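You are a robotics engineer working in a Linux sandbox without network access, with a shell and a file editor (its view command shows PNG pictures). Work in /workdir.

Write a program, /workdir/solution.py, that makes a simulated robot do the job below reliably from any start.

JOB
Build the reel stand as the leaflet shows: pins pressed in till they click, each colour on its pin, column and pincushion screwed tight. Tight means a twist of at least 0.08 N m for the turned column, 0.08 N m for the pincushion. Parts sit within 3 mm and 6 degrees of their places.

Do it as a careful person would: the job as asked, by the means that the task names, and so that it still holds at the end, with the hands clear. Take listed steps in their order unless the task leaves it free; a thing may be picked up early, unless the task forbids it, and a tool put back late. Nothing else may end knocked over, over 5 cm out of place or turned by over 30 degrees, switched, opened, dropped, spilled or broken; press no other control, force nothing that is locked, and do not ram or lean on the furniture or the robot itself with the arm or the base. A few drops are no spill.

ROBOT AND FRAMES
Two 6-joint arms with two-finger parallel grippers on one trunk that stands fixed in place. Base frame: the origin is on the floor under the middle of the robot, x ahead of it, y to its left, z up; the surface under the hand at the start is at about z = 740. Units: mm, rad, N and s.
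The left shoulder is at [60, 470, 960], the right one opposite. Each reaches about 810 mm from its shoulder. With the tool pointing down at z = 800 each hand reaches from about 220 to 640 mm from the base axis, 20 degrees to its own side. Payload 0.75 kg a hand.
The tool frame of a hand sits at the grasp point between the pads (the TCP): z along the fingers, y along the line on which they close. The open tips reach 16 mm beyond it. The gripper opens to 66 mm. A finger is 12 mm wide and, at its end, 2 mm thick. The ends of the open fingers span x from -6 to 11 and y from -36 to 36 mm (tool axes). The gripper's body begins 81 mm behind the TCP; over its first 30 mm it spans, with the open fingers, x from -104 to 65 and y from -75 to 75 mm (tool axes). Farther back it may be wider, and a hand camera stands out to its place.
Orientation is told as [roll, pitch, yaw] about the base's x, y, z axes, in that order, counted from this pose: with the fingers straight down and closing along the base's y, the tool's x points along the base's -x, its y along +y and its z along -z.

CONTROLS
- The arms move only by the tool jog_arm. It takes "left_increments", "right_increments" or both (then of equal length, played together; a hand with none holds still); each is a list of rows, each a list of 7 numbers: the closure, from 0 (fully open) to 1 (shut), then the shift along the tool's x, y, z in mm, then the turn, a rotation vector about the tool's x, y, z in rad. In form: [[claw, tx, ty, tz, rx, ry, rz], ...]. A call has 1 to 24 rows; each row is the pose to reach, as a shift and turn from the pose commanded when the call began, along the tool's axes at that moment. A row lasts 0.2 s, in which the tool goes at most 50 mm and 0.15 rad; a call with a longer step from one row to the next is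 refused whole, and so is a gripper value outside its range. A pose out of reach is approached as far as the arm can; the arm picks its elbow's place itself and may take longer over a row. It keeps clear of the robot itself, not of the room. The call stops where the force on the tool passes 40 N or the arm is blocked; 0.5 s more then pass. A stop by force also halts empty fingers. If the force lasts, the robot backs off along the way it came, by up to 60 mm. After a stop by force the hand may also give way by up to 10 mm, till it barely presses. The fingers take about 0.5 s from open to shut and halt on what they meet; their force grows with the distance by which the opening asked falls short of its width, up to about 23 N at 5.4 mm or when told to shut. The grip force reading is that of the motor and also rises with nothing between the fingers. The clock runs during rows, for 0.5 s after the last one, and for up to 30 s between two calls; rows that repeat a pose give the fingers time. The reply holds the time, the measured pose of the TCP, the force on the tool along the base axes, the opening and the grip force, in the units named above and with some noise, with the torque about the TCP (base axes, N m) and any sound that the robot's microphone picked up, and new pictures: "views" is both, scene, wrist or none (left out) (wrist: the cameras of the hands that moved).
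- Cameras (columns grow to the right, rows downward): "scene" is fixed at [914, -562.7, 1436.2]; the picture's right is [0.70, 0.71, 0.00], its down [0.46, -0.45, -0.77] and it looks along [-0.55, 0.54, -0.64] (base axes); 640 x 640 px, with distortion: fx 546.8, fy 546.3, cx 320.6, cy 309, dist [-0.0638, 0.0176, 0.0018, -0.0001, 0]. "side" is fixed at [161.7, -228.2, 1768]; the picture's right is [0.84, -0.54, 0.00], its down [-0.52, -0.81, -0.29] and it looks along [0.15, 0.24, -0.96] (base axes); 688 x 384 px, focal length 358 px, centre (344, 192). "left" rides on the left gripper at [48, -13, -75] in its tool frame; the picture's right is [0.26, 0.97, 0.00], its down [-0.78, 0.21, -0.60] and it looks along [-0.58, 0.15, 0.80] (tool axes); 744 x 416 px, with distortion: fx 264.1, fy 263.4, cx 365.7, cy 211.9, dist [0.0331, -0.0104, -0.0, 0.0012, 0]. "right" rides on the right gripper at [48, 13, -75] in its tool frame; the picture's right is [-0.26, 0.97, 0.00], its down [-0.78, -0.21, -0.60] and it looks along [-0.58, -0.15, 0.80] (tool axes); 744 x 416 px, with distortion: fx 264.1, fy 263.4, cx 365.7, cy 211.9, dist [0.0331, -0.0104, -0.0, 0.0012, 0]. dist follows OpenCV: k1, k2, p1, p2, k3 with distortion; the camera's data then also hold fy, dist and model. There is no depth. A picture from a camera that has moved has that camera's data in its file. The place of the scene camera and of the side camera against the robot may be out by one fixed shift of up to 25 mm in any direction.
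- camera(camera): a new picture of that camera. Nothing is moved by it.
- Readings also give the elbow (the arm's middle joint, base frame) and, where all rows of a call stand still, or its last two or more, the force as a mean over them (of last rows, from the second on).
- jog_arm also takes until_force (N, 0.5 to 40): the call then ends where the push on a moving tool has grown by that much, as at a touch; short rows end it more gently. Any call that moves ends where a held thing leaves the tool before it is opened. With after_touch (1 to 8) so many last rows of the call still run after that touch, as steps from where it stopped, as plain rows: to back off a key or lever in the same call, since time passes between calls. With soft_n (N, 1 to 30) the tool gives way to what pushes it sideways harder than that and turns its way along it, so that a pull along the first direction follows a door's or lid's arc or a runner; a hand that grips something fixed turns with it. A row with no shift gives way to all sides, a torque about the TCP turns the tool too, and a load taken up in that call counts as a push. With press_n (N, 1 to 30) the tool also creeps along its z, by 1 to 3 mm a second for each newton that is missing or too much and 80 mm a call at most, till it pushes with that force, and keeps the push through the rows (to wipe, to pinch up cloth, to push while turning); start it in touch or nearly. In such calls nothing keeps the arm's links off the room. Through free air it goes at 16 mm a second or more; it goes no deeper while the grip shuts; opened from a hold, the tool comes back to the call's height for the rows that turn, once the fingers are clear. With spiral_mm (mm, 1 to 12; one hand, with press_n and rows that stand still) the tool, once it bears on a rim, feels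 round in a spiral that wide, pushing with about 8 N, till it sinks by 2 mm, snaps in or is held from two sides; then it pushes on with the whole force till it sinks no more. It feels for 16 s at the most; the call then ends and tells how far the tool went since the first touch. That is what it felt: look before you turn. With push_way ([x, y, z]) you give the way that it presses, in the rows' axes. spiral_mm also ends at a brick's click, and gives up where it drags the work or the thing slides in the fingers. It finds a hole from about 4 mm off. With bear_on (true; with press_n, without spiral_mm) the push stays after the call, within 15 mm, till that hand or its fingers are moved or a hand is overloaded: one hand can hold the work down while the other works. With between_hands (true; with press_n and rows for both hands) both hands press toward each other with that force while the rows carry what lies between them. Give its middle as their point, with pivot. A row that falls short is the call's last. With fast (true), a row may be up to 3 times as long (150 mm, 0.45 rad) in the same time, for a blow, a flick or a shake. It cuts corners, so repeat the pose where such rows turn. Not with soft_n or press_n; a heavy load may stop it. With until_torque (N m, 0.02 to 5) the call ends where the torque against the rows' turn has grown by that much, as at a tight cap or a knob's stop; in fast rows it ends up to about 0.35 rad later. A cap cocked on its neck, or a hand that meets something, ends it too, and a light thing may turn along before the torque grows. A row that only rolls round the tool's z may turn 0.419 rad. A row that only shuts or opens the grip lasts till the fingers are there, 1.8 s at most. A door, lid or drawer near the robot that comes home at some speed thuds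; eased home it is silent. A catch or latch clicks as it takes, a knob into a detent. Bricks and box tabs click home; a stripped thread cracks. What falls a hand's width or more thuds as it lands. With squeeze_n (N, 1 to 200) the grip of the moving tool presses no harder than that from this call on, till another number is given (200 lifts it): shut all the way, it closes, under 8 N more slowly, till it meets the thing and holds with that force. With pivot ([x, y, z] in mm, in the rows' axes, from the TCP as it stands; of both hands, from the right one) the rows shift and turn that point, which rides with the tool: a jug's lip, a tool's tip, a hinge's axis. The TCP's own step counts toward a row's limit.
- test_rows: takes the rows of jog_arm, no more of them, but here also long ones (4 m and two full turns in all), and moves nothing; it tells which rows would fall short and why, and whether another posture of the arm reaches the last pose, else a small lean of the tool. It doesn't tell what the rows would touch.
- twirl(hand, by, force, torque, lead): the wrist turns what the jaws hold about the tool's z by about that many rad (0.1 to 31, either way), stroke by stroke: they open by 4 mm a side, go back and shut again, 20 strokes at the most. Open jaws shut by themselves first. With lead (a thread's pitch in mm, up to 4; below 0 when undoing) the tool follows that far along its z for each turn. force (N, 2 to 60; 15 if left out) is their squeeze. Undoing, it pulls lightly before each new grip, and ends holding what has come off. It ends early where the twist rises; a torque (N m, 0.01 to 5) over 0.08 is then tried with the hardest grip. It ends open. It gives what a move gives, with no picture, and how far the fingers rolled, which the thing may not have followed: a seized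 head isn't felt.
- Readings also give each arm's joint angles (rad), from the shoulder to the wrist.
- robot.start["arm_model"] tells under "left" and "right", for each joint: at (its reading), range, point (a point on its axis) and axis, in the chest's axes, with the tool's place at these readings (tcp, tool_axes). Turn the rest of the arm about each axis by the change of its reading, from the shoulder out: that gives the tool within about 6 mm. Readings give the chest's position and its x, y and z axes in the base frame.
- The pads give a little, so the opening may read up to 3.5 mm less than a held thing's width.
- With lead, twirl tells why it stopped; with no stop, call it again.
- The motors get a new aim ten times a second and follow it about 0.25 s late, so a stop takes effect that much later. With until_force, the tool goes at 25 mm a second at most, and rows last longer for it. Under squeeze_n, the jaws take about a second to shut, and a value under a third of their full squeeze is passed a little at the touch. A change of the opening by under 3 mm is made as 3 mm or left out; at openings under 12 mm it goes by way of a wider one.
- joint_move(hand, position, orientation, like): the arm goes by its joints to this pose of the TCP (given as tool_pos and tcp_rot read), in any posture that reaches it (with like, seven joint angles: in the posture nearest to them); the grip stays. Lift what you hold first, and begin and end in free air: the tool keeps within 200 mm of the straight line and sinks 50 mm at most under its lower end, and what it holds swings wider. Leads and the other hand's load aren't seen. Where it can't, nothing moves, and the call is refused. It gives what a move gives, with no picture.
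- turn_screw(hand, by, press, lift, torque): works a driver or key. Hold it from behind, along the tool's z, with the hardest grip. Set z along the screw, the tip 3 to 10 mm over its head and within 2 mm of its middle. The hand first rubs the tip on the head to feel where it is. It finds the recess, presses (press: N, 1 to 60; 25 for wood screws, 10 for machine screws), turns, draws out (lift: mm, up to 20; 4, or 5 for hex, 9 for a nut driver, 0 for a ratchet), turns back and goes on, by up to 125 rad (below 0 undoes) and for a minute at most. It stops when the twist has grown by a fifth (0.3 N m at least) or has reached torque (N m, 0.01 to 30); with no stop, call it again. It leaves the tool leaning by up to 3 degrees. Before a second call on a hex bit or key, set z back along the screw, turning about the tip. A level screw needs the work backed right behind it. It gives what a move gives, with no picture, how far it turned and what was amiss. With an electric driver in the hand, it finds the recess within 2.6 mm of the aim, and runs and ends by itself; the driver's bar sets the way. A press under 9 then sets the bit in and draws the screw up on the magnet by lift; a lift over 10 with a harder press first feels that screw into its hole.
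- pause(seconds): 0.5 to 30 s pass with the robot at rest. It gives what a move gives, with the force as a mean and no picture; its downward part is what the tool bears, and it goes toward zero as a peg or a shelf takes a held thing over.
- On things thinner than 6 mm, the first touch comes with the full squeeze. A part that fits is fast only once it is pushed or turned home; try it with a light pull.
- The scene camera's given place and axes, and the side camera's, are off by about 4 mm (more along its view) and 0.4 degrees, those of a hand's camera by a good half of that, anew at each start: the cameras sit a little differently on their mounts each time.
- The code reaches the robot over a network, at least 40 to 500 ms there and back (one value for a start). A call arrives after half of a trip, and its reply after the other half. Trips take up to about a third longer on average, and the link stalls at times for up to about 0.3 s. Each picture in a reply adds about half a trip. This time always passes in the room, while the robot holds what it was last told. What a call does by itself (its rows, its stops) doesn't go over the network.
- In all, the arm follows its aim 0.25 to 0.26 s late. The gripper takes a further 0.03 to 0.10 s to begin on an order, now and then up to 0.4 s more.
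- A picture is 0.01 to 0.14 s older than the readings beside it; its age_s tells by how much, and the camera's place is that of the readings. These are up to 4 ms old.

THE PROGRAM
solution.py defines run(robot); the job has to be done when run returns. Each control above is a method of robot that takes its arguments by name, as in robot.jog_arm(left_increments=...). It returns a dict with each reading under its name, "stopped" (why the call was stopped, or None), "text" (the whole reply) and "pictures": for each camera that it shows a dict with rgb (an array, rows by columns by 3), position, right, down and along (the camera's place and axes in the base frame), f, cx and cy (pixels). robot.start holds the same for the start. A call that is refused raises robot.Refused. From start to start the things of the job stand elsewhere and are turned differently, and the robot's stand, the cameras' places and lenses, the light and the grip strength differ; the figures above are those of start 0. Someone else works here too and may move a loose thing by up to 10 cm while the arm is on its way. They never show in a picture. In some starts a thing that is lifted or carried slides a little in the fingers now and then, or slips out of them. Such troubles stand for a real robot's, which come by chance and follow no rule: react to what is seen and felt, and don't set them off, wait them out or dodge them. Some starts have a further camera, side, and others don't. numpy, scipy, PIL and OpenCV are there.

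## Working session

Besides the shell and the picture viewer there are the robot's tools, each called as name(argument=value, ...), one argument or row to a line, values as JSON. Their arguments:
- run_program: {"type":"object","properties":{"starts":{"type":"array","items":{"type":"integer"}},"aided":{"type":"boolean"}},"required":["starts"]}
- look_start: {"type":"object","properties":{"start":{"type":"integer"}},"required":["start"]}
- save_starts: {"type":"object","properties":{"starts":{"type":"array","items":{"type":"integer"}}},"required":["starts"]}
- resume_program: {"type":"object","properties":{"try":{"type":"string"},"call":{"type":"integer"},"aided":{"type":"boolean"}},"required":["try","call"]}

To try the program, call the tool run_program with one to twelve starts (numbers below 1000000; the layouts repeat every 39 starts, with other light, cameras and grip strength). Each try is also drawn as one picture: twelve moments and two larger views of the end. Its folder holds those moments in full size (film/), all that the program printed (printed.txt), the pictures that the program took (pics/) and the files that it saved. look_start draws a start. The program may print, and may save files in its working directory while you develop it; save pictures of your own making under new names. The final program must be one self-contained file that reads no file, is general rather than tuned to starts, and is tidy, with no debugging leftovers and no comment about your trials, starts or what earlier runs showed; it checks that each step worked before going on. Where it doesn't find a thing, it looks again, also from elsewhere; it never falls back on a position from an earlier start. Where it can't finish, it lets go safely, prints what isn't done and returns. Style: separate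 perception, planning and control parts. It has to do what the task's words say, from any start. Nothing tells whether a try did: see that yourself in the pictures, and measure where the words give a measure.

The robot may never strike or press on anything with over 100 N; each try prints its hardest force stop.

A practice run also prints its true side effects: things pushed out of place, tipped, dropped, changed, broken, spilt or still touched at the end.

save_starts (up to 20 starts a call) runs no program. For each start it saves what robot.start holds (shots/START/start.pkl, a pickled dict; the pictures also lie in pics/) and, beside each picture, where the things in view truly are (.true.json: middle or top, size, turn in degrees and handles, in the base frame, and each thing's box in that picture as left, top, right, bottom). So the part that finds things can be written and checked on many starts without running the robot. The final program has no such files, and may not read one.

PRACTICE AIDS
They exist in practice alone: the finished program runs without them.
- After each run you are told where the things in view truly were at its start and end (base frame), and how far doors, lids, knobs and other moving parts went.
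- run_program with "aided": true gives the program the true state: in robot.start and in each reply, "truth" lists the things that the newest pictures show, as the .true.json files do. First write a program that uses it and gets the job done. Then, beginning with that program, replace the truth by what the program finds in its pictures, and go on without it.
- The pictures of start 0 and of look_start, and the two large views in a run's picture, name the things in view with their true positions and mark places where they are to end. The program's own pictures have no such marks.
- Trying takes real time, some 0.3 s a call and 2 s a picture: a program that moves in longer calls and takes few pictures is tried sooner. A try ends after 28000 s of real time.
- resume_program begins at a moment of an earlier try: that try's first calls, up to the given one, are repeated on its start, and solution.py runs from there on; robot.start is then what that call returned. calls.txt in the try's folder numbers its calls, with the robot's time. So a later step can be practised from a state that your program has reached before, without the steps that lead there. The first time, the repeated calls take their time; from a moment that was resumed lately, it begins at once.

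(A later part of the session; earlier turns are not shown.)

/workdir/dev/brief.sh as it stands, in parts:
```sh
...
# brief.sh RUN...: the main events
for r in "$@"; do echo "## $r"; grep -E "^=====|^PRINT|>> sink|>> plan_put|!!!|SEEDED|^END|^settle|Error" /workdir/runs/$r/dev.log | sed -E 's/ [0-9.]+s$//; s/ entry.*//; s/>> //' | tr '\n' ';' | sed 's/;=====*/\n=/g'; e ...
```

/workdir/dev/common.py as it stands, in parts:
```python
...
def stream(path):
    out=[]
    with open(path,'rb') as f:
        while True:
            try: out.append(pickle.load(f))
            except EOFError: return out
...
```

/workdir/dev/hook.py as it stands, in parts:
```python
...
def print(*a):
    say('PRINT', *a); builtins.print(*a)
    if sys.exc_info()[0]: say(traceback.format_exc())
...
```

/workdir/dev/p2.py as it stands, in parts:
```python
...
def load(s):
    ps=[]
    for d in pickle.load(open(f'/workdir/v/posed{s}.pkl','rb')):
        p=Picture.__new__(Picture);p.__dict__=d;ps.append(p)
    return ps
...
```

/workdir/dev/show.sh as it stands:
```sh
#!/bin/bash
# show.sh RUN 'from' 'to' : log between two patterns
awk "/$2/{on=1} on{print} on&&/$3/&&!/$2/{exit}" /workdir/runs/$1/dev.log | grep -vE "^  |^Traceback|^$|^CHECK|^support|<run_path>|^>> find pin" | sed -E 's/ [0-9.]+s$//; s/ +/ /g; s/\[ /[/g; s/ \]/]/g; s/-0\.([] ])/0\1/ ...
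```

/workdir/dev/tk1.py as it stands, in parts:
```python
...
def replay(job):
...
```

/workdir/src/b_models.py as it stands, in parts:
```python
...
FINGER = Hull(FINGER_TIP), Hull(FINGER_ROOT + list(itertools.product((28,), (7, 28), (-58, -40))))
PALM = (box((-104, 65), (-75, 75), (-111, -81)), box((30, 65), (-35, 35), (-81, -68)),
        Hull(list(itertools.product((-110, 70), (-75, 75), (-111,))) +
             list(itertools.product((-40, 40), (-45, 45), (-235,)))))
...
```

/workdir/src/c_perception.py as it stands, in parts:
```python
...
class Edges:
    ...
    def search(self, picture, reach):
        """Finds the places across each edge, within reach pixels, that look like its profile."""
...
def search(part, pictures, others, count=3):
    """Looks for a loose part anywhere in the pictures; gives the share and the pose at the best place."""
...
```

run_program(
  starts=[0,1,2,3,4,5],
  aided=true,
)

```text
start 0: the program ran to its end; ended at 84 s after 144 calls; force stops 0; side effects: none; picture: runs/020_start0/film.png
truly, at the start (base frame, mm): large reel middle [309.0, 161.0, 767.0], turned 120.0 degrees; large reel middle [301.0, 302.0, 765.0], turned -172.0 degrees; large reel middle [395.0, 175.0, 767.0], turned 174.0 degrees; large reel middle [507.0, 265.0, 767.0], turned 70.0 degrees; small reel middle [306.0, -334.0, 760.0], turned -174.0 degrees; small reel middle [438.0, -345.0, 760.0], turned 123.0 degrees; small reel middle [324.0, -229.0, 760.0], turned 71.0 degrees; upper tier middle [326.0, -454.0, 765.0], turned -4.0 degrees; silver thimble middle [506.0, -259.0, 757.0], turned 94.0 degrees; reel pin middle [543.0, 225.0, 774.0], turned -90.0 degrees; reel pin middle [543.0, 170.0, 774.0], turned -90.0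 degrees; reel pin middle [543.0, 115.0, 774.0], turned -90.0 degrees; reel pin middle [543.0, 60.0, 774.0], turned -90.0 degrees; turned column middle [548.0, -230.0, 807.0], turned -90.0 degrees; pincushion middle [344.0, -21.0, 766.0], turned 93.0 degrees; stand parts board middle [448.0, -90.0, 749.0], turned -90.0 degrees
truly, at the end (base frame, mm): large reel middle [309.0, 161.0, 767.0], turned 120.0 degrees; large reel middle [301.0, 302.0, 765.0], turned -172.0 degrees; large reel middle [395.0, 175.0, 767.0], turned 174.0 degrees; large reel middle [507.0, 265.0, 767.0], turned 70.0 degrees; small reel middle [306.0, -334.0, 760.0], turned -174.0 degrees; small reel middle [438.0, -345.0, 760.0], turned 123.0 degrees; small reel middle [324.0, -229.0, 760.0], turned 71.0 degrees; upper tier middle [326.0, -454.0, 765.0], turned -4.0 degrees; silver thimble middle [506.0, -259.0, 757.0], turned 94.0 degrees; reel pin middle [543.0, 225.0, 774.0], turned -90.0 degrees; reel pin middle [543.0, 170.0, 774.0], turned -90.0 degrees; reel pin middle [543.0, 115.0, 774.0], turned -90.0 degrees; reel pin middle [543.0, 60.0, 774.0], turned -90.0 degrees; turned column middle [548.0, -230.0, 807.0], turned -90.0 degrees; pincushion middle [344.0, -21.0, 766.0], turned 93.0 degrees; stand parts board middle [448.0, -90.0, 749.0], turned -90.0 degrees

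start 1: the program ran to its end; ended at 43 s after 144 calls; force stops 0; side effects: none; picture: runs/020_start1/film.png
truly, at the start (base frame, mm): large reel middle [290.0, 238.0, 767.0], turned -46.0 degrees; large reel middle [298.0, 2.0, 767.0], turned -95.0 degrees; large reel middle [438.0, 276.0, 767.0], turned -176.0 degrees; large reel middle [496.0, 197.0, 767.0], turned -5.0 degrees; small reel middle [407.0, -364.0, 760.0], turned -78.0 degrees; small reel middle [312.0, -403.0, 760.0], turned -43.0 degrees; small reel middle [330.0, -148.0, 760.0], turned -101.0 degrees; upper tier middle [399.0, -468.0, 765.0], turned -175.0 degrees; silver thimble middle [314.0, 70.0, 757.0], turned -124.0 degrees; reel pin middle [543.0, 225.0, 774.0], turned -90.0 degrees; reel pin middle [543.0, 170.0, 774.0], turned -90.0 degrees; reel pin middle [543.0, 115.0, 774.0], turned -90.0 degrees; reel pin middle [543.0, 60.0, 774.0], turned -90.0 degrees; turned column middle [548.0, -230.0, 807.0], turned -90.0 degrees; pincushion middle [384.0, 9.0, 766.0], turned 178.0 degrees; stand parts board middle [448.0, -90.0, 749.0], turned -90.0 degrees
truly, at the end (base frame, mm): large reel middle [290.0, 238.0, 767.0], turned -46.0 degrees; large reel middle [298.0, 2.0, 767.0], turned -95.0 degrees; large reel middle [438.0, 276.0, 767.0], turned -176.0 degrees; large reel middle [496.0, 197.0, 767.0], turned -5.0 degrees; small reel middle [407.0, -364.0, 760.0], turned -78.0 degrees; small reel middle [312.0, -403.0, 760.0], turned -43.0 degrees; small reel middle [330.0, -148.0, 760.0], turned -101.0 degrees; upper tier middle [399.0, -468.0, 765.0], turned -175.0 degrees; silver thimble middle [314.0, 70.0, 757.0], turned -124.0 degrees;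 reel pin middle [543.0, 225.0, 774.0], turned -90.0 degrees; reel pin middle [543.0, 170.0, 774.0], turned -90.0 degrees; reel pin middle [543.0, 115.0, 774.0], turned -90.0 degrees; reel pin middle [543.0, 60.0, 774.0], turned -90.0 degrees; turned column middle [548.0, -230.0, 807.0], turned -90.0 degrees; pincushion middle [384.0, 9.0, 766.0], turned 178.0 degrees; teal stitched napkin middle [636.0, 502.0, 741.0], its own corners [[768.0, 380.0, 741.0], [759.0, 624.0, 742.0], [513.0, 618.0, 741.0], [521.0, 374.0, 743.0]], 100% lying open

start 2: the program ran to its end; ended at 62 s after 144 calls; force stops 0; side effects: none; picture: runs/020_start2/film.png
truly, at the start (base frame, mm): large reel middle [307.0, 113.0, 767.0], turned 16.0 degrees; large reel middle [362.0, -1.0, 767.0], turned -102.0 degrees; large reel middle [461.0, 173.0, 767.0], turned 162.0 degrees; large reel middle [440.0, 77.0, 767.0], turned -153.0 degrees; small reel middle [622.0, -382.0, 756.0], turned -63.0 degrees; small reel middle [487.0, -558.0, 760.0], turned 30.0 degrees; small reel middle [314.0, -183.0, 760.0], turned 169.0 degrees; upper tier middle [386.0, -559.0, 765.0], turned -14.0 degrees; silver thimble middle [309.0, -248.0, 757.0], turned 88.0 degrees; reel pin middle [543.0, 125.0, 774.0], turned -90.0 degrees; reel pin middle [543.0, 70.0, 774.0], turned -90.0 degrees; reel pin middle [543.0, 15.0, 774.0], turned -90.0 degrees; reel pin middle [543.0, -40.0, 774.0], turned -90.0 degrees; turned column middle [548.0, -330.0, 807.0], turned -90.0 degrees; pincushion middle [364.0, -120.0, 766.0], turned 54.0 degrees; stand parts board middle [448.0, -190.0, 749.0], turned -90.0 degrees
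truly, at the end (base frame, mm): large reel middle [307.0, 113.0, 767.0], turned 16.0 degrees; large reel middle [362.0, -1.0, 767.0], turned -102.0 degrees; large reel middle [461.0, 173.0, 767.0], turned 162.0 degrees; large reel middle [440.0, 77.0, 767.0], turned -153.0 degrees; small reel middle [622.0, -382.0, 756.0], turned -63.0 degrees; small reel middle [487.0, -558.0, 760.0], turned 30.0 degrees; small reel middle [314.0, -183.0, 760.0], turned 169.0 degrees; upper tier middle [386.0, -559.0, 765.0], turned -14.0 degrees; silver thimble middle [309.0, -248.0, 757.0], turned 88.0 degrees; reel pin middle [543.0, 125.0, 774.0], turned -90.0 degrees; reel pin middle [543.0, 70.0, 774.0], turned -90.0 degrees; reel pin middle [543.0, 15.0, 774.0], turned -90.0 degrees; reel pin middle [543.0, -40.0, 774.0], turned -90.0 degrees; turned column middle [548.0, -330.0, 807.0], turned -90.0 degrees; pincushion middle [364.0, -120.0, 766.0], turned 54.0 degrees; stand parts board middle [448.0, -190.0, 749.0], turned -90.0 degrees

start 3: the program ran to its end; ended at 88 s after 144 calls; force stops 0; side effects: none; picture: runs/020_start3/film.png
truly, at the start (base frame, mm): large reel middle [401.0, 274.0, 767.0], turned -43.0 degrees; large reel middle [375.0, 179.0, 767.0], turned -95.0 degrees; large reel middle [490.0, 64.0, 767.0], turned 2.0 degrees; large reel middle [290.0, 265.0, 767.0], turned -63.0 degrees; small reel middle [435.0, -296.0, 760.0], turned -36.0 degrees; small reel middle [273.0, -403.0, 756.0], turned 88.0 degrees; small reel middle [265.0, -154.0, 751.0], turned -98.0 degrees; upper tier middle [362.0, -413.0, 765.0], turned 8.0 degrees; silver thimble middle [315.0, 20.0, 757.0], turned -19.0 degrees; reel pin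 middle [543.0, 225.0, 774.0], turned -90.0 degrees; reel pin middle [543.0, 170.0, 774.0], turned -90.0 degrees; reel pin middle [543.0, 115.0, 774.0], turned -90.0 degrees; reel pin middle [543.0, 60.0, 774.0], turned -90.0 degrees; turned column middle [548.0, -230.0, 807.0], turned -90.0 degrees; pincushion middle [376.0, -63.0, 766.0], turned 177.0 degrees; stand parts board middle [448.0, -90.0, 749.0], turned -90.0 degrees
truly, at the end (base frame, mm): large reel middle [401.0, 274.0, 767.0], turned -43.0 degrees; large reel middle [375.0, 179.0, 767.0], turned -95.0 degrees; large reel middle [490.0, 64.0, 767.0], turned 2.0 degrees; large reel middle [290.0, 265.0, 767.0], turned -63.0 degrees; small reel middle [435.0, -296.0, 760.0], turned -36.0 degrees; small reel middle [273.0, -403.0, 756.0], turned 88.0 degrees; small reel middle [265.0, -154.0, 751.0], turned -98.0 degrees; upper tier middle [362.0, -413.0, 765.0], turned 8.0 degrees; silver thimble middle [315.0, 20.0, 757.0], turned -19.0 degrees; reel pin middle [543.0, 225.0, 774.0], turned -90.0 degrees; reel pin middle [543.0, 115.0, 774.0], turned -90.0 degrees; reel pin middle [543.0, 60.0, 774.0], turned -90.0 degrees; turned column middle [548.0, -230.0, 807.0], turned -90.0 degrees; pincushion middle [376.0, -63.0, 766.0], turned 177.0 degrees; stand parts board middle [448.0, -90.0, 749.0], turned -90.0 degrees; stand foot middle [493.0, -90.0, 760.0], turned -90.0 degrees

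start 4: the program ran to its end; ended at 2 s after 1 calls; force stops 0; side effects: none; picture: runs/020_start4/film.png
truly, at the start (base frame, mm): large reel middle [404.0, 144.0, 767.0], turned -42.0 degrees; large reel middle [323.0, 125.0, 764.0], turned 46.0 degrees; large reel middle [349.0, -140.0, 767.0], turned 164.0 degrees; large reel middle [380.0, 205.0, 767.0], turned -59.0 degrees; small reel middle [483.0, -307.0, 760.0], turned 1.0 degrees; small reel middle [348.0, -317.0, 760.0], turned 159.0 degrees; small reel middle [458.0, -250.0, 760.0], turned 167.0 degrees; upper tier middle [371.0, -432.0, 765.0], turned 88.0 degrees; silver thimble middle [513.0, -241.0, 757.0], turned 142.0 degrees; reel pin middle [593.0, 225.0, 774.0], turned -90.0 degrees; reel pin middle [593.0, 170.0, 774.0], turned -90.0 degrees; reel pin middle [593.0, 115.0, 774.0], turned -90.0 degrees; reel pin middle [593.0, 60.0, 774.0], turned -90.0 degrees; turned column middle [598.0, -230.0, 807.0], turned -90.0 degrees; pincushion middle [409.0, -54.0, 766.0], turned -146.0 degrees; stand parts board middle [498.0, -90.0, 749.0], turned -90.0 degrees
truly, at the end (base frame, mm): large reel middle [404.0, 144.0, 767.0], turned -42.0 degrees; large reel middle [323.0, 125.0, 764.0], turned 46.0 degrees; large reel middle [349.0, -140.0, 767.0], turned 164.0 degrees; large reel middle [380.0, 205.0, 767.0], turned -59.0 degrees; small reel middle [483.0, -307.0, 760.0], turned 1.0 degrees; small reel middle [348.0, -317.0, 760.0], turned 159.0 degrees; small reel middle [458.0, -250.0, 760.0], turned 167.0 degrees; upper tier middle [371.0, -432.0, 765.0], turned 88.0 degrees; silver thimble middle [513.0, -241.0, 757.0], turned 142.0 degrees; reel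 pin middle [593.0, 225.0, 774.0], turned -90.0 degrees; reel pin middle [593.0, 170.0, 774.0], turned -90.0 degrees; reel pin middle [593.0, 115.0, 774.0], turned -90.0 degrees; reel pin middle [593.0, 60.0, 774.0], turned -90.0 degrees; turned column middle [598.0, -230.0, 807.0], turned -90.0 degrees; pincushion middle [409.0, -54.0, 766.0], turned -146.0 degrees; stand parts board middle [498.0, -90.0, 749.0], turned -90.0 degrees

start 5: the program ran to its end; ended at 2 s after 1 calls; force stops 0; side effects: none; picture: runs/020_start5/film.png
truly, at the start (base frame, mm): large reel middle [393.0, 298.0, 765.0], turned -146.0 degrees; large reel middle [502.0, 118.0, 767.0], turned -12.0 degrees; large reel middle [504.0, 184.0, 767.0], turned -91.0 degrees; large reel middle [291.0, 140.0, 767.0], turned -154.0 degrees; small reel middle [274.0, -342.0, 756.0], turned -111.0 degrees; small reel middle [595.0, -348.0, 760.0], turned 176.0 degrees; small reel middle [310.0, -278.0, 760.0], turned 178.0 degrees; upper tier middle [434.0, -343.0, 765.0], turned 6.0 degrees; silver thimble middle [264.0, -178.0, 749.0], turned 84.0 degrees; reel pin middle [543.0, 225.0, 774.0], turned -90.0 degrees; reel pin middle [543.0, 170.0, 774.0], turned -90.0 degrees; reel pin middle [543.0, 115.0, 774.0], turned -90.0 degrees; reel pin middle [543.0, 60.0, 774.0], turned -90.0 degrees; turned column middle [548.0, -230.0, 807.0], turned -90.0 degrees; pincushion middle [456.0, 40.0, 766.0], turned 165.0 degrees; stand parts board middle [448.0, -90.0, 749.0], turned -90.0 degrees
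truly, at the end (base frame, mm): large reel middle [393.0, 298.0, 765.0], turned -146.0 degrees; large reel middle [502.0, 118.0, 767.0], turned -12.0 degrees; large reel middle [504.0, 184.0, 767.0], turned -91.0 degrees; large reel middle [291.0, 140.0, 767.0], turned -154.0 degrees; small reel middle [274.0, -342.0, 756.0], turned -111.0 degrees; small reel middle [595.0, -348.0, 760.0], turned 176.0 degrees; small reel middle [310.0, -278.0, 760.0], turned 178.0 degrees; upper tier middle [434.0, -343.0, 765.0], turned 6.0 degrees; silver thimble middle [264.0, -178.0, 749.0], turned 84.0 degrees; reel pin middle [543.0, 225.0, 774.0], turned -90.0 degrees; reel pin middle [543.0, 170.0, 774.0], turned -90.0 degrees; reel pin middle [543.0, 115.0, 774.0], turned -90.0 degrees; reel pin middle [543.0, 60.0, 774.0], turned -90.0 degrees; turned column middle [548.0, -230.0, 807.0], turned -90.0 degrees; pincushion middle [456.0, 40.0, 766.0], turned 165.0 degrees; stand parts board middle [448.0, -90.0, 749.0], turned -90.0 degrees
```

```bash
cd /workdir && cat > /tmp/a.py <<'E'
exec(open('/workdir/dev/replay.py').read())
seen={}
for f in glob.glob('/workdir/shots/*/pics/*.true.json')+glob.glob('/workdir/runs/*/pics/*.true.json'):
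    for t in json.load(open(f))['things']:
        if not any(k in t['name'] for k in ('reel','tier','thimble','column','cushion','board','foot')): seen[(f.split('/')[3],t['name'])]=(t.get('centre'),t.get('size'))
for run in sorted(glob.glob('/workdir/runs/0*/calls.pkl')):
    try:
      for c in stream(run):
        t=c[3].get('truth') or []; t=t['things'] if isinstance(t,dict) else t
        for t in t:
            if not any(k in t['name'] for k in ('reel','tier','thimble','column','cushion','board','foot')): seen[(run.split('/')[3][4:],t['name'])]=(t.get('centre'),t.get('size'))
    except Exception as e: print(run,e)
for k,v in sorted(seen.items()): print(k,v)
E
python /tmp/a.py | head -50; cut -c1-420 runs/020_start2/dev.log | head -8
```

```text
('start0', 'teal stitched napkin') ([636.0, 502.0, 741.0], None)
('start1', 'teal stitched napkin') ([636.0, 502.0, 741.0], None)
('start103', 'teal stitched napkin') ([686.0, 502.0, 741.0], None)
('start12', 'teal stitched napkin') ([586.0, 552.0, 741.0], None)
('start120', 'teal stitched napkin') ([636.0, 502.0, 741.0], None)
('start129', 'teal stitched napkin') ([586.0, 552.0, 741.0], None)
('start137', 'teal stitched napkin') ([586.0, 452.0, 741.0], None)
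('start168', 'teal stitched napkin') ([586.0, 552.0, 741.0], None)
('start2', 'teal stitched napkin') ([636.0, 402.0, 741.0], None)
('start21', 'teal stitched napkin') ([586.0, 402.0, 741.0], None)
('start23', 'teal stitched napkin') ([636.0, 552.0, 741.0], None)
('start39', 'teal stitched napkin') ([636.0, 502.0, 741.0], None)
('start4', 'teal stitched napkin') ([686.0, 502.0, 741.0], None)
('start42', 'teal stitched napkin') ([636.0, 502.0, 741.0], None)
('start46', 'teal stitched napkin') ([636.0, 502.0, 741.0], None)
('start47', 'teal stitched napkin') ([636.0, 602.0, 741.0], None)
('start51', 'teal stitched napkin') ([586.0, 552.0, 741.0], None)
('start59', 'teal stitched napkin') ([586.0, 452.0, 741.0], None)
('start77', 'teal stitched napkin') ([636.0, 552.0, 741.0], None)
('start8', 'teal stitched napkin') ([636.0, 602.0, 741.0], None)
('start80', 'teal stitched napkin') ([636.0, 402.0, 741.0], None)
('start82', 'teal stitched napkin') ([686.0, 502.0, 741.0], None)
('start86', 'teal stitched napkin') ([636.0, 602.0, 741.0], None)
('start90', 'teal stitched napkin') ([586.0, 552.0, 741.0], None)
('start99', 'teal stitched napkin') ([586.0, 402.0, 741.0], None)
right 0 -0.5 190 -100 right hand would fall short: row 12, 13, 14, 15, 16, 17, 18, 19, 20, 21, 22, 23, 24 (row 12: the arm would meet the robot's body; short by 4.0 mm and 0.0 rad; no clear posture reaches the last pose from here; it does with the tool turned by [-0.157, 0.192, 0.087] rad about the base axes)
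right 0 -0.5 220 -100 every row is in reach
right 0 -0.5 250 -100 every row is in reach
right 0 -0.5 280 -100 every row is in reach
right 0 0 190 -100 right hand would fall short: row 14, 15, 16, 17, 18, 19, 20, 21, 22, 23, 24 (row 14: the arm would meet the robot's body; short by 6.0 mm and 0.0 rad; no clear posture reaches the last pose from here)
right 0 0 220 -100 right hand would fall short: row 22, 23, 24 (row 22: the arm would meet the robot's body; short by 4.0 mm and 0.0 rad; no clear posture reaches the last pose from here; it does with the tool turned by [0.0, 0.262, 0.0] rad about the base axes)
right 0 0 250 -100 every row is in reach
right 0 0 280 -100 every row is in reach
```

```bash
cd /workdir && cat > /tmp/a.py <<'E'
exec(open('/workdir/dev/replay.py').read())
Ts=[];bad=[];tab={}
for s in range(4):
    for name,az,pitch,x,y,T,text in pickle.load(open(f'/workdir/runs/020_start{s}/map.pkl','rb')):
        m=re.search(r'fall short: row (\d+).*?\(row \d+: (.*?);',text)
        k=int(m.group(1))-1 if m else 24
        if m and 'body' not in m.group(2): print('other',name,round(np.degrees(az)),pitch,x,y,k,m.group(2)); continue
        tab.setdefault((name,y,pitch,x),{})[round(np.degrees(az))]=930-8*k if k<24 else 0
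        Ts+=T[:k+1]; bad+=[False]*k+[True]*(k<24)
for k,v in tab.items():
    if k[0]=='right' and abs(k[1])==100: print(k,' '.join(f'{a}:{z:3d}' for a,z in v.items()))
Ts=np.array(Ts); bad=np.array(bad); pickle.dump((Ts,bad),open('/tmp/map.pkl','wb'))
E
python /tmp/a.py | head -60
```

```text
other right 30 0.5 280 -330 13 the arm can't take that pose from this posture
other left 330 0.5 280 330 13 the arm can't take that pose from this posture
('right', -100, -0.5, 190) 0:842 30:842 60:842 90:842 120:842 150:842 180:826 210:842 270:842 300:842 330:842
('right', -100, -0.5, 220) 0:  0 30:  0 60:818 90:826 120:826 150:818 180:802 210:818 270:826 300:818 330:  0
('right', -100, -0.5, 250) 0:  0 30:  0 60:  0 90:770 120:802 150:794 180:794 210:794 270:770 300:  0 330:  0
('right', -100, -0.5, 280) 0:  0 30:  0 60:  0 90:  0 120:  0 150:794 180:794 210:794 270:  0 300:  0 330:  0
('right', -100, 0, 190) 0:826 30:842 60:842 90:842 120:842 150:842 180:818 210:842 270:842 300:842 330:842
('right', -100, 0, 220) 0:762 30:802 60:826 90:826 120:826 150:802 180:  0 210:802 270:826 300:826 330:802
('right', -100, 0, 250) 0:  0 30:  0 60:754 90:754 120:754 150:  0 180:  0 210:  0 270:754 300:754 330:  0
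('right', -100, 0, 280) 0:  0 30:  0 60:  0 90:  0 120:  0 150:  0 180:  0 210:  0 270:  0 300:  0 330:  0
('right', -100, 0.5, 190) 0:834 30:850 60:850 90:850 120:850 150:850 180:  0 210:850 270:850 300:850 330:850
('right', -100, 0.5, 220) 0:802 30:818 60:834 90:834 120:818 150:  0 180:  0 210:  0 270:834 300:834 330:818
('right', -100, 0.5, 250) 0:794 30:794 60:802 90:770 120:  0 150:  0 180:  0 210:  0 270:770 300:802 330:786
('right', -100, 0.5, 280) 0:  0 30:  0 60:  0 90:  0 120:  0 150:  0 180:  0 210:  0 270:  0 300:  0 330:  0
```

```bash
cd /workdir && cat > /tmp/a.py <<'E'
exec(open('/workdir/dev/replay.py').read())
Ts,bad=pickle.load(open('/tmp/map.pkl','rb')); print(len(Ts),bad.sum())
def outline(opening):
    pts=[np.linspace(*l,12) for h in PALM for l in h.lines]+[(np.linspace(*l,12)+(0,opening/2,0))*(1,s,1) for h in FINGER for l in h.lines for s in (1,-1)]
    return np.vstack(pts)
P=np.einsum('nij,mj->nmi',Ts[:,:3,:3],outline(66))+Ts[:,None,:3,3]
res=[]
for X in range(150,230,5):
    for Z in range(790,900,5):
        d=np.maximum(P[...,0]-X,P[...,2]-Z).min(1)
        res.append((((d<0)!=bad).sum(),((d>=0)&bad).sum(),X,Z,d[bad].max(),d[~bad].min()))
for r in sorted(res)[:6]: print(r)
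print()
for r in sorted([r for r in res if r[1]==0])[:6]: print(r)
E
python /tmp/a.py | sed 's/np.[a-z]*64//g'
```

```text
9736 318
((336), (318), 150, 790, (101.51094232194669), (-4.579267502279038))
((336), (318), 155, 790, (101.51094232194669), (-8.41562657987447))
((342), (318), 150, 795, (96.51094232194669), (-5.886791698472308))
((342), (318), 155, 795, (96.51094232194669), (-9.579267502279038))
((342), (318), 160, 790, (101.51094232194669), (-12.61798120798909))
((342), (318), 165, 790, (101.51094232194669), (-16.31045701179582))

((3530), (0), 180, 895, (-3.489057678053314), (-71.77606850171696))
((4022), (0), 185, 895, (-3.489057678053314), (-71.77606850171696))
((4346), (0), 190, 895, (-3.489057678053314), (-71.77606850171696))
((4590), (0), 195, 895, (-3.489057678053314), (-71.77606850171696))
((4880), (0), 200, 895, (-3.489057678053314), (-71.77606850171696))
((5190), (0), 205, 895, (-3.489057678053314), (-71.77606850171696))
```

```bash
cd /workdir && cat >> /tmp/a.py <<'E'
print('----')
for X,Z in ((185,830),(185,835),(190,835)):
    d=np.maximum(P[...,0]-X,P[...,2]-Z).min(1); print(X,Z,((d>=0)&bad).sum(),((d<0)&~bad).sum(), np.percentile(d[bad],[0,25,50,75,90,95,100]))
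d=np.maximum(P[...,0]-185,P[...,2]-832).min(1)
for T,dd in list(zip(Ts[bad&(d>0)],d[bad&(d>0)]))[:40]: print(T[:3,3],T[:3,2].round(2).tolist(),T[:3,0].round(2).tolist(),round(dd))
E
python /tmp/a.py | sed -n '/----/,$p'
```

```text
----
185 830 56 582 [-15.5  -6.1  -4.2  -2.5   0.7   1.7  61.5]
185 835 16 810 [-20.5  -9.2  -7.5  -5.   -3.7  -0.7  56.5]
190 835 8 1072 [-20.5 -11.1  -9.2  -7.5  -4.3  -3.3  56.5]
[ 190. -330.  858.] [0.24, 0.42, -0.88] [-0.44, -0.76, -0.48] 7
[ 250. -330.  754.] [0.0, 0.0, -1.0] [-0.0, -1.0, 0.0] 3
[ 190. -330.  906.] [0.24, 0.42, -0.88] [0.44, 0.76, 0.48] 60
[ 220. -330.  874.] [0.24, 0.42, -0.88] [0.44, 0.76, 0.48] 28
[ 250. -330.  842.] [0.24, 0.42, -0.88] [0.44, 0.76, 0.48] 17
[ 250. -330.  754.] [0.0, 0.0, -1.0] [0.0, 1.0, 0.0] 3
[250. 330. 754.] [0.0, 0.0, -1.0] [-0.0, -1.0, 0.0] 3
[190. 330. 906.] [0.24, -0.42, -0.88] [0.44, -0.76, 0.48] 60
[220. 330. 874.] [0.24, -0.42, -0.88] [0.44, -0.76, 0.48] 28
[250. 330. 842.] [0.24, -0.42, -0.88] [0.44, -0.76, 0.48] 17
[250. 330. 754.] [0.0, 0.0, -1.0] [0.0, 1.0, 0.0] 3
[190. 330. 858.] [0.24, -0.42, -0.88] [-0.44, 0.76, -0.48] 7
[ 250. -100.  754.] [0.0, 0.0, -1.0] [-0.0, -1.0, 0.0] 3
[ 250. -100.  754.] [0.0, 0.0, -1.0] [0.0, 1.0, 0.0] 3
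[250. 100. 754.] [0.0, 0.0, -1.0] [-0.0, -1.0, 0.0] 3
[250. 100. 754.] [0.0, 0.0, -1.0] [0.0, 1.0, 0.0] 3
```

```bash
cd /workdir && dev/show.sh 019_start134 '= turn of the bare' '= orange' | cut -c1-170; dev/show.sh 019_start137 '= upper tier' '= turn of the bare' | cut -c1-200 | head -40
```

```text
========== turn of the bare tier t371 cpu41
#122 t376 travel r err[-1. -1. -0.8] F[3 1 -2] open36.5
#122 see r q0.77 n379 tool[0 -0.5 0.1] base[-0.7 -0.6] | tier7.1 w 7/-83
#123 t378 approach r err[-0.7 0.4 0.4] F[0 0 1] open36.5
#123 see r q0.62 n334 tool[0.3 -0.5 0.3] base[-0.6 -0.6] | tier7.1 w 7/-83
#125 t382 square_tier r err[-0.3 0.6 0.2] F[1 0 0] open19.8
#127 t387 withdraw r err[-1.7 -1.8 -4.1] F[0 0 -2] open36.5
#127 see r q0.70 n369 tool[0.1 0.2 -0.5] base[-0.5 -0.6] | tier5.6 w 6/-84
#128 t390 travel r err[-1.8 0.2 -2.2] F[0 2 0] open36.5
#128 see r q0.74 n373 tool[-0.1 0.2 0.2] base[-0.4 -0.7] | tier6.1 w 6/-84
#129 t392 approach r err[-1.4 1.1 0.3] F[0 0 2] open36.5
#129 see r q0.61 n340 tool[0 -0.5 0.3] base[-0.5 -0.5] | tier6.0 w 6/-84
#131 t396 square_tier r err[-0.1 0.3 0.1] F[2 1 1] open19.4
#133 t401 withdraw r err[-1.7 -2.2 -4.5] F[0 1 -3] open36.5
#133 see r q0.60 n373 tool[-0.1 0.4 -0.6] base[-0.4 -0.6] | tier3.6 w 4/-82
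#134 t404 travel r err[-2.2 -0.5 -3.6] F[1 1 -1] open36.5
#134 see r q0.73 n379 tool[0 0.1 0.2] base[-0.3 -0.6] | tier7.2 w 7/-82
#135 t406 approach r err[-1.1 0.7 0.6] F[0 1 1] open36.5
#135 see r q0.61 n336 tool[0.1 -0.3 0.1] base[-0.3 -0.5] | tier7.3 w 8/-82
#137 t410 square_tier r err[0.1 -0.2 0.2] F[1 1 1] open19.8
#139 t415 withdraw r err[-2.2 -1.8 -3.7] F[0 0 -3] open36.5
#139 see r q0.61 n373 tool[0.3 0.3 -0.1] base[-0.4 -0.6] | tier4.2 w 4/-81
#140 t417 travel r err[-2.2 0 -2.1] F[1 1 -2] open36.5
#140 see r q0.73 n381 tool[-0.2 -0.1 0] base[-0.3 -0.6] | tier8.3 w 9/-81
#141 t420 approach r err[-0.4 0.5 0.2] F[0 0 2] open36.5
#141 see r q0.62 n336 tool[0 -0.3 0.4] base[-0.2 -0.5] | tier8.5 w 9/-81
#143 t425 square_tier r err[0.2 0.1 0] F[0 0 4] open19.8
#145 t429 withdraw r err[-1.4 -1.8 -3.5] F[1 0 -2] open36.5
#145 see r q0.71 n351 tool[-0.1 0.1 -0.5] base[-0.2 -0.5] | tier5.0 w 5/-84
PRINT turn of the bare tier: the upper tier does not stay at its turn
========== turn of the bare tier t429 cpu46
#147 t433 retreat r err[-1.8 -2.1 -4.] F[0 -1 -1] open36.5
#149 t437 travel r err[-0.4 0.6 -0.5] F[-1 -1 2] open36.5
#149 see r q0.74 n371 tool[-0.1 0.1 0.4] base[-0.3 -0.6] | tier5.5 w 6/-84
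#150 t440 approach r err[-0.1 0.7 0.7] F[0 1 2] open36.5
#150 see r q0.60 n324 tool[0.2 -0.3 0.1] base[-0.3 -0.5] | tier5.4 w 6/-84
#152 t444 square_tier r err[0.1 0.1 0.2] F[1 0 1] open19.4
#154 t448 withdraw r err[-1.1 -2.5 -3.7] F[0 0 -2] open36.5
#154 see r q0.60 n362 tool[-0.1 0.5 -0.5] base[-0.3 -0.7] | tier3.3 w 4/-82
========== orange reel t448 cpu48
========== upper tier t313 cpu35
>> plan upper tier cost 2.1 right pitch 5 to [-0.32 -0.66 92.34]
#108 t321 travel r err[1.5 0.9 0] F[5 0 -2] open35.6
#108 see r q0.99 n59 tool[1.2 1. 0.5] base[-0.4 -0.5]
settle upper tier -0.38
PRINT upper tier: the upper tier is not where it was
========== upper tier t321 cpu38
#110 t325 retreat r err[-2.5 0.7 -2.7] F[-1 -1 -2] open35.6
#112 t330 travel r err[0.7 -0.7 0.4] F[4 0 -2] open65.5
#112 see r q0.98 n103 tool[-0.4 0.9 0.1] base[-0.4 0.3]
#113 t334 travel r err[-2.7 -0.4 -1.6] F[-5 -2 1] open65.5
#113 see r q1.00 n89 tool[-0.8 -0.4 0] base[-0.4 0.3]
search upper tier 0.60
>> find upper tier [51.88 -269.18 18.57] err[-0.1 -0.2 -0.4] tilt 0/0 yaw 98/8
>> plan upper tier cost 2.1 right pitch 5 to [-0.32 0.12 92.34]
#115 t344 travel r err[1.1 0.1 -0.5] F[5 0 -2] open36.7
#115 see r q1.00 n68 tool[0.2 -0.1 0] base[-0.4 0.3]
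settle upper tier 0.71
#115 see r q0.74 n296 tool[-0.1 0 0] base[-0.4 0.3] | upper tier q0.66 n228 d[0 0 0] [0 0 0] z-0.4 err[0.1 -0.1 -0.6] tilt 0/0 yaw 98/8
#116 t347 approach r err[-0.5 0.1 -0.1] F[-2 0 1] open36.7
#116 see r q0.75 n276 tool[0.3 -0.2 0.1] base[-0.4 0.3] | upper tier q0.67 n204 d[0.1 0.1 0.2] [-0.1 -0.1 0] z-0.2 err[0.3 0.1 -0.4] tilt 0/0 yaw 98/8
#117 see r q0.43 n269 tool[0 0.1 -0.1] base[-0.4 0.3] | upper tier q0.27 n210 d[0.1 0 0] [-0.1 -0.1 0.1] z-0.2 err[0.4 0 -0.4] tilt 0/0 yaw 98/2
#118 t350 pick r err[-1.8 -0.7 -3.] F[-1 0 -3] open19.4
#119 t352 pick r err[-2.5 -1.3 -3.4] F[0 0 -3] open19.4
#119 see r q0.90 n41 tool[-0.1 0 0] base[-0.4 0.3] | held err[-0.2 -0.4 -0.8] tilt 1/1 yaw 99/2
>> plan_put cost 0.1 pitch 5 arc 0
#120 t358 travel r err[-0.6 0 -0.2] F[-1 -2 1] open19.4
#120 see r q1.00 n42 tool[-0.4 0.3 -0.7] base[-0.4 0.3] | held err[0.7 0.5 6.1] tilt 0/0 yaw 0/-97
REFIT track_load upper tier d[-0.1 0.1 -5.5] [0.1 0.1 0] err[0.6 0.5 0.6] tilt 0/0 yaw 0/-97
#121 t361 approach r err[0 0.5 0.7] F[1 0 2] open19.4
#121 see r q1.00 n46 tool[0.1 -0.1 -0.2] base[-0.4 0.3] | held err[-0.2 0.5 0.6] tilt 0/0 yaw -0/-98
>> line_up miss[0.07 0.48 50.44] offset[0 0]
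#122 t363 sink r err[-0.1 0.6 0.4] F[0 0 1] open19.4
#123 t365 sink r err[-0.1 0.1 -0.5] F[0 0 1] open19.4
#124 t366 sink r err[0 0.6 -0.7] F[0 0 1] open19.4
#125 t368 sink r err[0.5 0.5 4.] F[1 1 11] open19.4
>> sink upper tier miss[-0.12 0.39 35.74] entry 46.9
#126 t371 put r err[-1.4 -0.7 -4.4] F[0 0 -3] open19.4
#126 see r q1.00 n57 tool[0.1 0 0.1] base[-0.4 0.3] | held err[0.2 0.2 -0.3] tilt 1/1 yaw 0/-97
#127 t374 approach r err[0.4 0.5 -0.3] F[0 0 1] open19.4
```

```bash
cd /workdir && dev/show.sh 019_start120 '= thimble' '= turn of the loaded' | grep -vE "approach|travel" | cut -c1-200
```

```text
========== thimble t648 cpu69
>> plan thimble cost 2.4 right pitch 15 to [18.2 30.82 97.95]
#216 see r q0.89 n244 tool[0.3 -0.4 -0.6] base[-0.5 -0.8] | tier15.1 15/-75
settle thimble 0.61
#216 see r q0.82 n308 tool[0 0 -0.1] base[-0.6 -0.8] | thimble q0.58 n64 d[0 -0.1 0] [-0.1 0 0] z0.1 err[0.1 -0.5 0.1] tilt 0/0 yaw 0/-19 | tier15.1 15/-75
#217 see r q0.84 n227 tool[-0.2 -0.1 0.1] base[-1. -0.8] | thimble q0.61 n85 d[-0.3 -0.3 0.3] [0 0.1 -0.8] z0.4 err[-0.1 -0.8 0.4] tilt 0/0 yaw -1/-19 | tier15.1 15/-75
#218 see r q0.85 n234 tool[-0.1 -0.1 -0.1] base[-1.1 -0.8] | thimble q0.63 n84 d[-0.2 -0.4 0.4] [-0.1 0.1 -0.5] z0.8 err[-0.3 -1.2 0.8] tilt 0/0 yaw -1/-19 | tier15.1 15/-75
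#219 see r q0.89 n201 tool[0.3 0.1 -0.3] base[-1. -0.8] | thimble q0.63 n52 d[0.3 0.1 0.1] [-0.1 0.3 0] z0.8 err[-0.6 -1.1 0.8] tilt 0/0 yaw -0/-19 | tier15.1 15/-75
#220 t665 pick r err[0.3 -0.5 -1.3] F[0 1 -3] open16.4
#221 t668 pick r err[-0.1 -0.5 -1.] F[0 0 -3] open16.4
#221 see r q0.92 n205 tool[0 -0.1 0.2] base[-0.7 -0.8] | held err[0.3 -0.7 1.] tilt 1/0 yaw 0/-19 | tier15.1 15/-75
>> plan_put cost 0.2 pitch 16 arc 0
#222 see r q0.72 n437 tool[-0.6 0.5 0.9] base[-0.7 -0.6] | held err[-1.5 -0.9 1.4] tilt 0/0 yaw -30/-49 | tier14.7 15/-75
#223 see r q0.67 n456 tool[0 -0.1 -0.1] base[-1. -0.6] | held err[-0.9 -0.3 0.8] tilt 0/0 yaw -30/-49 | tier14.8 15/-75
>> line_up miss[-0.73 0.3 13.32] offset[0 0]
#225 t680 sink r err[-0.3 0.5 0.6] F[1 0 1] open16.4
#226 t682 sink r err[0.1 0.9 2.] F[2 0 1] open16.4
#227 t684 sink r err[0.2 0.5 2.4] F[0 0 1] open16.4
#228 t685 sink r err[0.4 0.8 0.9] F[0 0 2] open16.4
#229 t687 sink r err[0.3 0.4 0.7] F[1 1 2] open16.4
#230 t689 sink r err[1. 0.9 3.1] F[1 1 7] open16.4
>> sink thimble miss[0.37 0.42 0.5] entry 12.4
#232 t694 withdraw r err[0.9 0.1 2.1] F[6 6 0] open29.4
#232 see r q0.75 n424 tool[-0.2 0 -0.5] base[-1. 0] | tier13.7 13/-77
REFIT is_perched thimble d[-1.3 -0.7 3.7] [-1.2 1.4 0] err[-2.7 -1.4 3.7] tilt 2/0 yaw -31/-50
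PRINT thimble: the thimble has not gone down
========== thimble t694 cpu74
#234 t699 retreat r err[-1.1 -0.8 -0.3] F[1 0 -2] open29.4
>> plan thimble cost 2.4 right pitch 18 to [18.42 31.03 98.01]
#236 see r q0.76 n536 tool[0.3 0.1 0.8] base[-0.9 0] | thimble q0.64 n63 d[-0.1 -0.1 -0.1] [0.1 0.1 0] z101.7 err[-2.7 -1.5 3.6] tilt 2/0 yaw -31/-50 | tier13.8 13/-77
#237 see r q0.58 n615 tool[0 0 -0.6] base[-0.8 0.1] | thimble q0.61 n84 d[-0.4 0 -0.5] [0.1 -0.1 0] z101.1 err[-3.1 -1.6 3.1] tilt 2/0 yaw -31/-50 | tier13.9 13/-77
#238 see r q0.58 n609 tool[0 0 0] base[-1.1 0.1] | thimble q0.53 n84 d[-0.1 0 -0.2] [-0.1 0.2 0] z101.0 err[-3.1 -1.6 3.] tilt 2/0 yaw -31/-50 | tier13.9 13/-77
#239 see r q0.62 n586 tool[-0.4 -0.3 0] base[-0.9 0.2] | thimble q0.68 n58 d[-0.2 0.2 0] [-0.2 0 0] z101.0 err[-2.7 -1.9 3.] tilt 2/1 yaw -31/-48 | tier15.0 15/-76
#240 t714 pick r err[0.8 -0.4 0.1] F[-1 1 -3] open16.5
#241 t716 pick r err[0 -1.2 0.6] F[0 -1 -3] open16.5
#241 see r q0.84 n402 tool[0.2 0.3 0] base[-0.8 -0.1] | held err[-2.6 -1.9 3.] tilt 3/2 yaw -31/-48 | tier14.8 14/-76
>> plan_put cost 0.3 pitch 21 arc 0
#242 see r q0.69 n416 tool[0.2 -0.3 0.8] base[-0.9 0] | held err[-2.7 -2.5 3.4] tilt 0/2 yaw -15/-33 | tier15.0 15/-76
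#243 see r q0.66 n434 tool[-0.2 0 -0.1] base[-1.2 -0.2] | held err[-2.8 -2.1 3.] tilt 0/2 yaw -15/-33 | tier15.0 15/-76
>> line_up miss[0.31 0.2 16.1] offset[0 0]
#244 t725 sink r err[-0.4 -1.2 -1.8] F[0 0 2] open16.4
#245 t727 sink r err[-0.3 -1.3 -0.5] F[0 1 1] open16.4
#246 t729 sink r err[-0.2 -1.3 -1.4] F[-1 -1 2] open16.4
#247 t731 sink r err[0.1 -1.1 0.2] F[1 1 4] open16.4
#248 t733 sink r err[0.2 -1.1 2.8] F[-3 -3 4] open16.4
>> sink thimble miss[0.19 -1.02 3.09] entry 12.4
#250 t738 withdraw r err[-0.4 0.4 -0.1] F[5 4 0] open29.4
#250 see r q0.78 n399 tool[0 0.2 0] base[-1.1 -0.3] | tier14.4 14/-76
REFIT is_perched thimble d[-0.6 -2. 3.9] [-4.6 0.4 0] err[-2.5 -1.7 3.7] tilt 5/0 yaw -16/-33
PRINT thimble: the thimble has not gone down
========== thimble t738 cpu77
#252 t742 retreat r err[-0.7 -0.6 -0.5] F[6 4 0] open29.4
>> plan thimble cost 2.5 right pitch 16 to [17.93 31.35 97.85]
#254 see r q0.72 n467 tool[-0.1 -0.4 -0.3] base[-1.1 -0.3] | thimble q0.54 n63 d[-0.1 0 -0.1] [1.2 0.3 0] z101.6 err[-2.6 -1.9 3.6] tilt 4/0 yaw -16/-33 | tier14.3 14/-76
#255 see r q0.60 n550 tool[0.2 0.5 -0.2] base[-0.9 -0.2] | thimble q0.68 n64 d[-0.3 -0.2 -0.2] [1.1 0 0] z101.4 err[-2.9 -2.3 3.4] tilt 3/0 yaw -16/-33 | tier14.3 14/-76
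#256 see r q0.59 n524 tool[-0.1 -0.5 0.1] base[-0.8 0.1] | thimble q0.51 n33 d[0.2 0.4 0] [-0.1 0.2 0] z101.5 err[-2.7 -2.9 3.5] tilt 3/1 yaw 84/-33 | tier14.3 14/-77
#257 t754 pick r err[0.1 -0.7 -2.2] F[0 -1 -1] open16.4
#258 t757 pick r err[0.2 -0.2 -1.3] F[0 0 -3] open16.4
#258 see r q0.80 n373 tool[-0.1 0.2 0.1] base[-0.5 0] | held err[-2.6 -2.9 3.6] tilt 3/1 yaw 84/-32 | tier14.0 14/-77
>> plan_put cost 0.3 pitch 19 arc 0
#259 see r q0.67 n427 tool[0.2 -0.1 0.1] base[-0.8 0] | held err[-2.2 -3.3 4.] tilt 0/3 yaw 89/-28 | tier14.1 14/-77
#260 see r q0.65 n448 tool[-0.3 -0.1 -0.2] base[-1. -0.1] | held err[-3.1 -2.4 3.6] tilt 0/3 yaw 89/-28 | tier14.0 14/-77
>> line_up miss[0.09 -0.47 16.25] offset[0 0]
#263 t770 sink r err[1. -0.1 2.1] F[1 1 6] open16.4
#264 t771 sink r err[1.5 0 4.] F[0 0 6] open16.2
#265 t773 sink r err[-0.2 -1.1 -2.3] F[-2 -1 1] open16.2
#266 t775 sink r err[0.6 -0.9 0.4] F[-1 -1 4] open16.2
#267 t777 sink r err[1. -1. 2.9] F[-1 -1 9] open16.2
>> sink thimble miss[0.62 -0.99 3.34] entry 12.4
#269 t782 withdraw r err[-0.7 -0.2 -1.5] F[6 4 0] open29.2
#269 see r q0.77 n402 tool[0.1 0.2 0.1] base[-1.1 -0.6] | tier11.6 11/-79
#269 see r q0.72 n449 tool[0 -0.1 0] base[-1.1 -0.7] | thimble q0.32 n48 d[0.3 -0.2 0.3] [0 0.1 -0.1] z98.1 err[-0.4 0.7 0.1] tilt 0/0 yaw 86/-22 | tier11.5 11/-79
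========== turn of the loaded tier t782 cpu81
```

```bash
cd /workdir && grep -E ">> find upper" runs/019_start137/dev.log; grep -E "=====|tier-?[0-9]" runs/019_start120/dev.log | sed -E 's/^(#[0-9]+).*\| (tier.*)/\1 \2/; s/=+ /=/; s/ t[0-9]+ cpu.*//' | tr '\n' ';' | cut -c1-2500; echo; for s in 46 143 137; do echo; grep -E "=====|tier-?[0-9]" runs/019_start$s/dev.log | sed -E 's/^(#[0-9]+).*\| tier[-0-9.]+ (.*)/\2/; s/=+ /=/; s/ t[0-9]+ cpu.*//; s/^[a-z ]*//' | uniq | tr '\n' ' ' | cut -c1-900; done
```

```text
>> find upper tier [  45.27 -355.28   18.8 ] err[ 0.3 -0.3 -0.2] tilt 0/0 yaw 99/9 1.5s
>> find upper tier [  51.88 -269.18   18.57] err[-0.1 -0.2 -0.4] tilt 0/0 yaw 98/8 0.9s
=finding the stand;=finding the parts;=column;=upper tier;#115 tier1.1 w 1/-81;#115 tier8.9 w 9/-81;=turn of the bare tier;#116 tier8.7 w 9/-81;#117 tier8.3 w 8/-81;#121 tier6.3 w 6/-83;#122 tier6.7 w 7/-83;#123 tier6.2 w 6/-83;#127 tier6.1 w 6/-83;#128 tier6.6 w 7/-83;#129 tier6.4 w 7/-83;#133 tier1.1 w 1/-81;=orange reel;#134 tier1.1 w 1/-81;#134 tier1.1 w 1/-81;#135 tier1.1 w 1/-81;#136 tier1.1 w 1/-81;#137 tier1.1 w 1/-81;#138 tier1.1 w 1/-81;#140 tier1.1 w 1/-81;#142 tier1.3 w 1/-81;#143 tier1.2 w 1/-81;#148 tier2.0 w 2/-80;#149 tier3.9 w 4/-80;#153 tier8.7 w 9/-81;#154 tier8.7 w 9/-81;#160 tier8.2 w 9/-81;#161 tier8.3 w 9/-81;#166 tier9.1  10/-80;#167 tier9.0  10/-80;#172 tier10.9  12/-78;#173 tier11.0  12/-78;#179 tier9.1  10/-80;#179 tier8.9 w 9/-80;=purple reel;#180 tier8.9 w 9/-80;#180 tier8.9 w 9/-80;#181 tier8.9 w 9/-80;#181 tier8.9 w 9/-80;#182 tier8.9 w 9/-80;#182 tier8.9 w 9/-80;#183 tier8.9 w 9/-80;#184 tier8.9 w 9/-80;#185 tier8.9 w 9/-80;#187 tier8.9 w 9/-80;#188 tier9.4  10/-80;#189 tier9.6  10/-80;#194 tier10.4  10/-80;#194 tier10.4  10/-80;=pink reel;#195 tier10.4  10/-80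;#195 tier10.4  10/-80;#196 tier10.4  10/-80;#197 tier10.4  10/-80;#198 tier10.4  11/-80;#200 tier10.4  10/-80;#201 tier11.0  11/-80;#202 tier11.1  11/-80;#207 tier10.5  11/-81;#208 tier10.5  10/-81;#215 tier14.7  15/-75;#215 tier15.1  15/-75;=thimble;#216 tier15.1  15/-75;#216 tier15.1  15/-75;#217 tier15.1  15/-75;#218 tier15.1  15/-75;#219 tier15.1  15/-75;#221 tier15.1  15/-75;#222 tier14.7  15/-75;#223 tier14.8  15/-75;#232 tier13.7  13/-77;=thimble;#236 tier13.8  13/-77;#237 tier13.9  13/-77;#238 tier13.9  13/-77;#239 tier15.0  15/-76;#241 tier14.8  14/-76;#242 tier15.0  15/-76;#243 tier15.0  15/-76;#250 tier14.4  14/-76;=thimble;#254 tier14.3  14/-76;#255 tier14.3  14/-76;#256 tier14.3  14/-77;#258 tier14.0  14/-77;#259 tier14.1  14/-77;#260 tier14.0  14/-77;#269 tier11.6  11/-79;#269 tier11.5  11/-79;=turn of the loaded tier;#270 tier11.7  12/-79;#271 tier11.8  12/-79;#275 tier0.7 w 0/-90;=pincushion;#276 tier1.2 w 1/-90;#276 tier1.2 w 1/-90;#277 tier1.2 w 1/-90;#278 tier1.2 w 1/-90;#279 tier1.2 w 1/-90;#281 tier1.5 w 1/-90;#283 tier0.1  -0/-90;#284 tier-0.0  -0/-90;#295 tier0.0  -0/-90;#296 tier-0.1  -0/-90;#303 tier-0.1  -0/-90;#304 tier0.0  -0/-90;#311 tier-0.1  -0/-90;#312 tier-0.2  -0/-90;#319 tier-0.0  -0/-90;#326 tier-0.1  -0/-90;#333 tier-0.1  -0/-90;#340 tier-0.1  -0/-90;#341 tier0.0  -0/-90;#348 tier-0.1  -0/-90;#349 tier-0.1  -0/-90;#356 tier-0.1  -0


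=finding the stand =finding the parts =column =upper tier -3/-94 -4/-94 =turn of the bare tier -4/-94 -0/-90 =orange reel -0/-90 -0/-91 -1/-91 =purple reel -1/-91 -0/-90 0/-90 =pink reel 0/-90 1/-90 4/-86 =thimble 4/-86 5/-86 =turn of the loaded tier 5/-86 0/-91 =pincushion 1/-91 0/-91 -0/-91 -0/-90 -0/-91 -1/-91 =check of the whole 1/-91 =taking the hands away 

=finding the stand =finding the parts =column =upper tier 4/-86 =turn of the bare tier 4/-86 0/-89 =orange reel 1/-89 0/-89 1/-89 0/-89 -3/-93 -4/-93 -1/-91 -3/-93 =purple reel -3/-93 -2/-93 -3/-93 -1/-91 =pink reel -1/-91 -2/-92 -4/-94 -3/-94 -4/-94 -5/-95 -6/-96 -7/-97 =thimble -7/-97 -6/-97 -7/-97 =turn of the loaded tier -7/-97 -1/-90 =pincushion 0/-90 1/-90 0/-90 -0/-90 -1/-90 -1/-91 =check of the whole 1/-91 -0/-91 0/-91 =taking the hands away 

=finding the stand =finding the parts =column =upper tier -7/-97 =turn of the bare tier -7/-97 0/-90 =orange reel 0/-90 -0/-90 0/-90 1/-90 =purple reel 1/-90 1/-89 2/-89 =pink reel 2/-89 2/-88 3/-88 =thimble 3/-88 2/-88 3/-88 =turn of the loaded tier 3/-88 1/-89 =pincushion 1/-89 0/-89 1/-89 1/-90 =check of the whole 1/-90 =taking the hands away 
```

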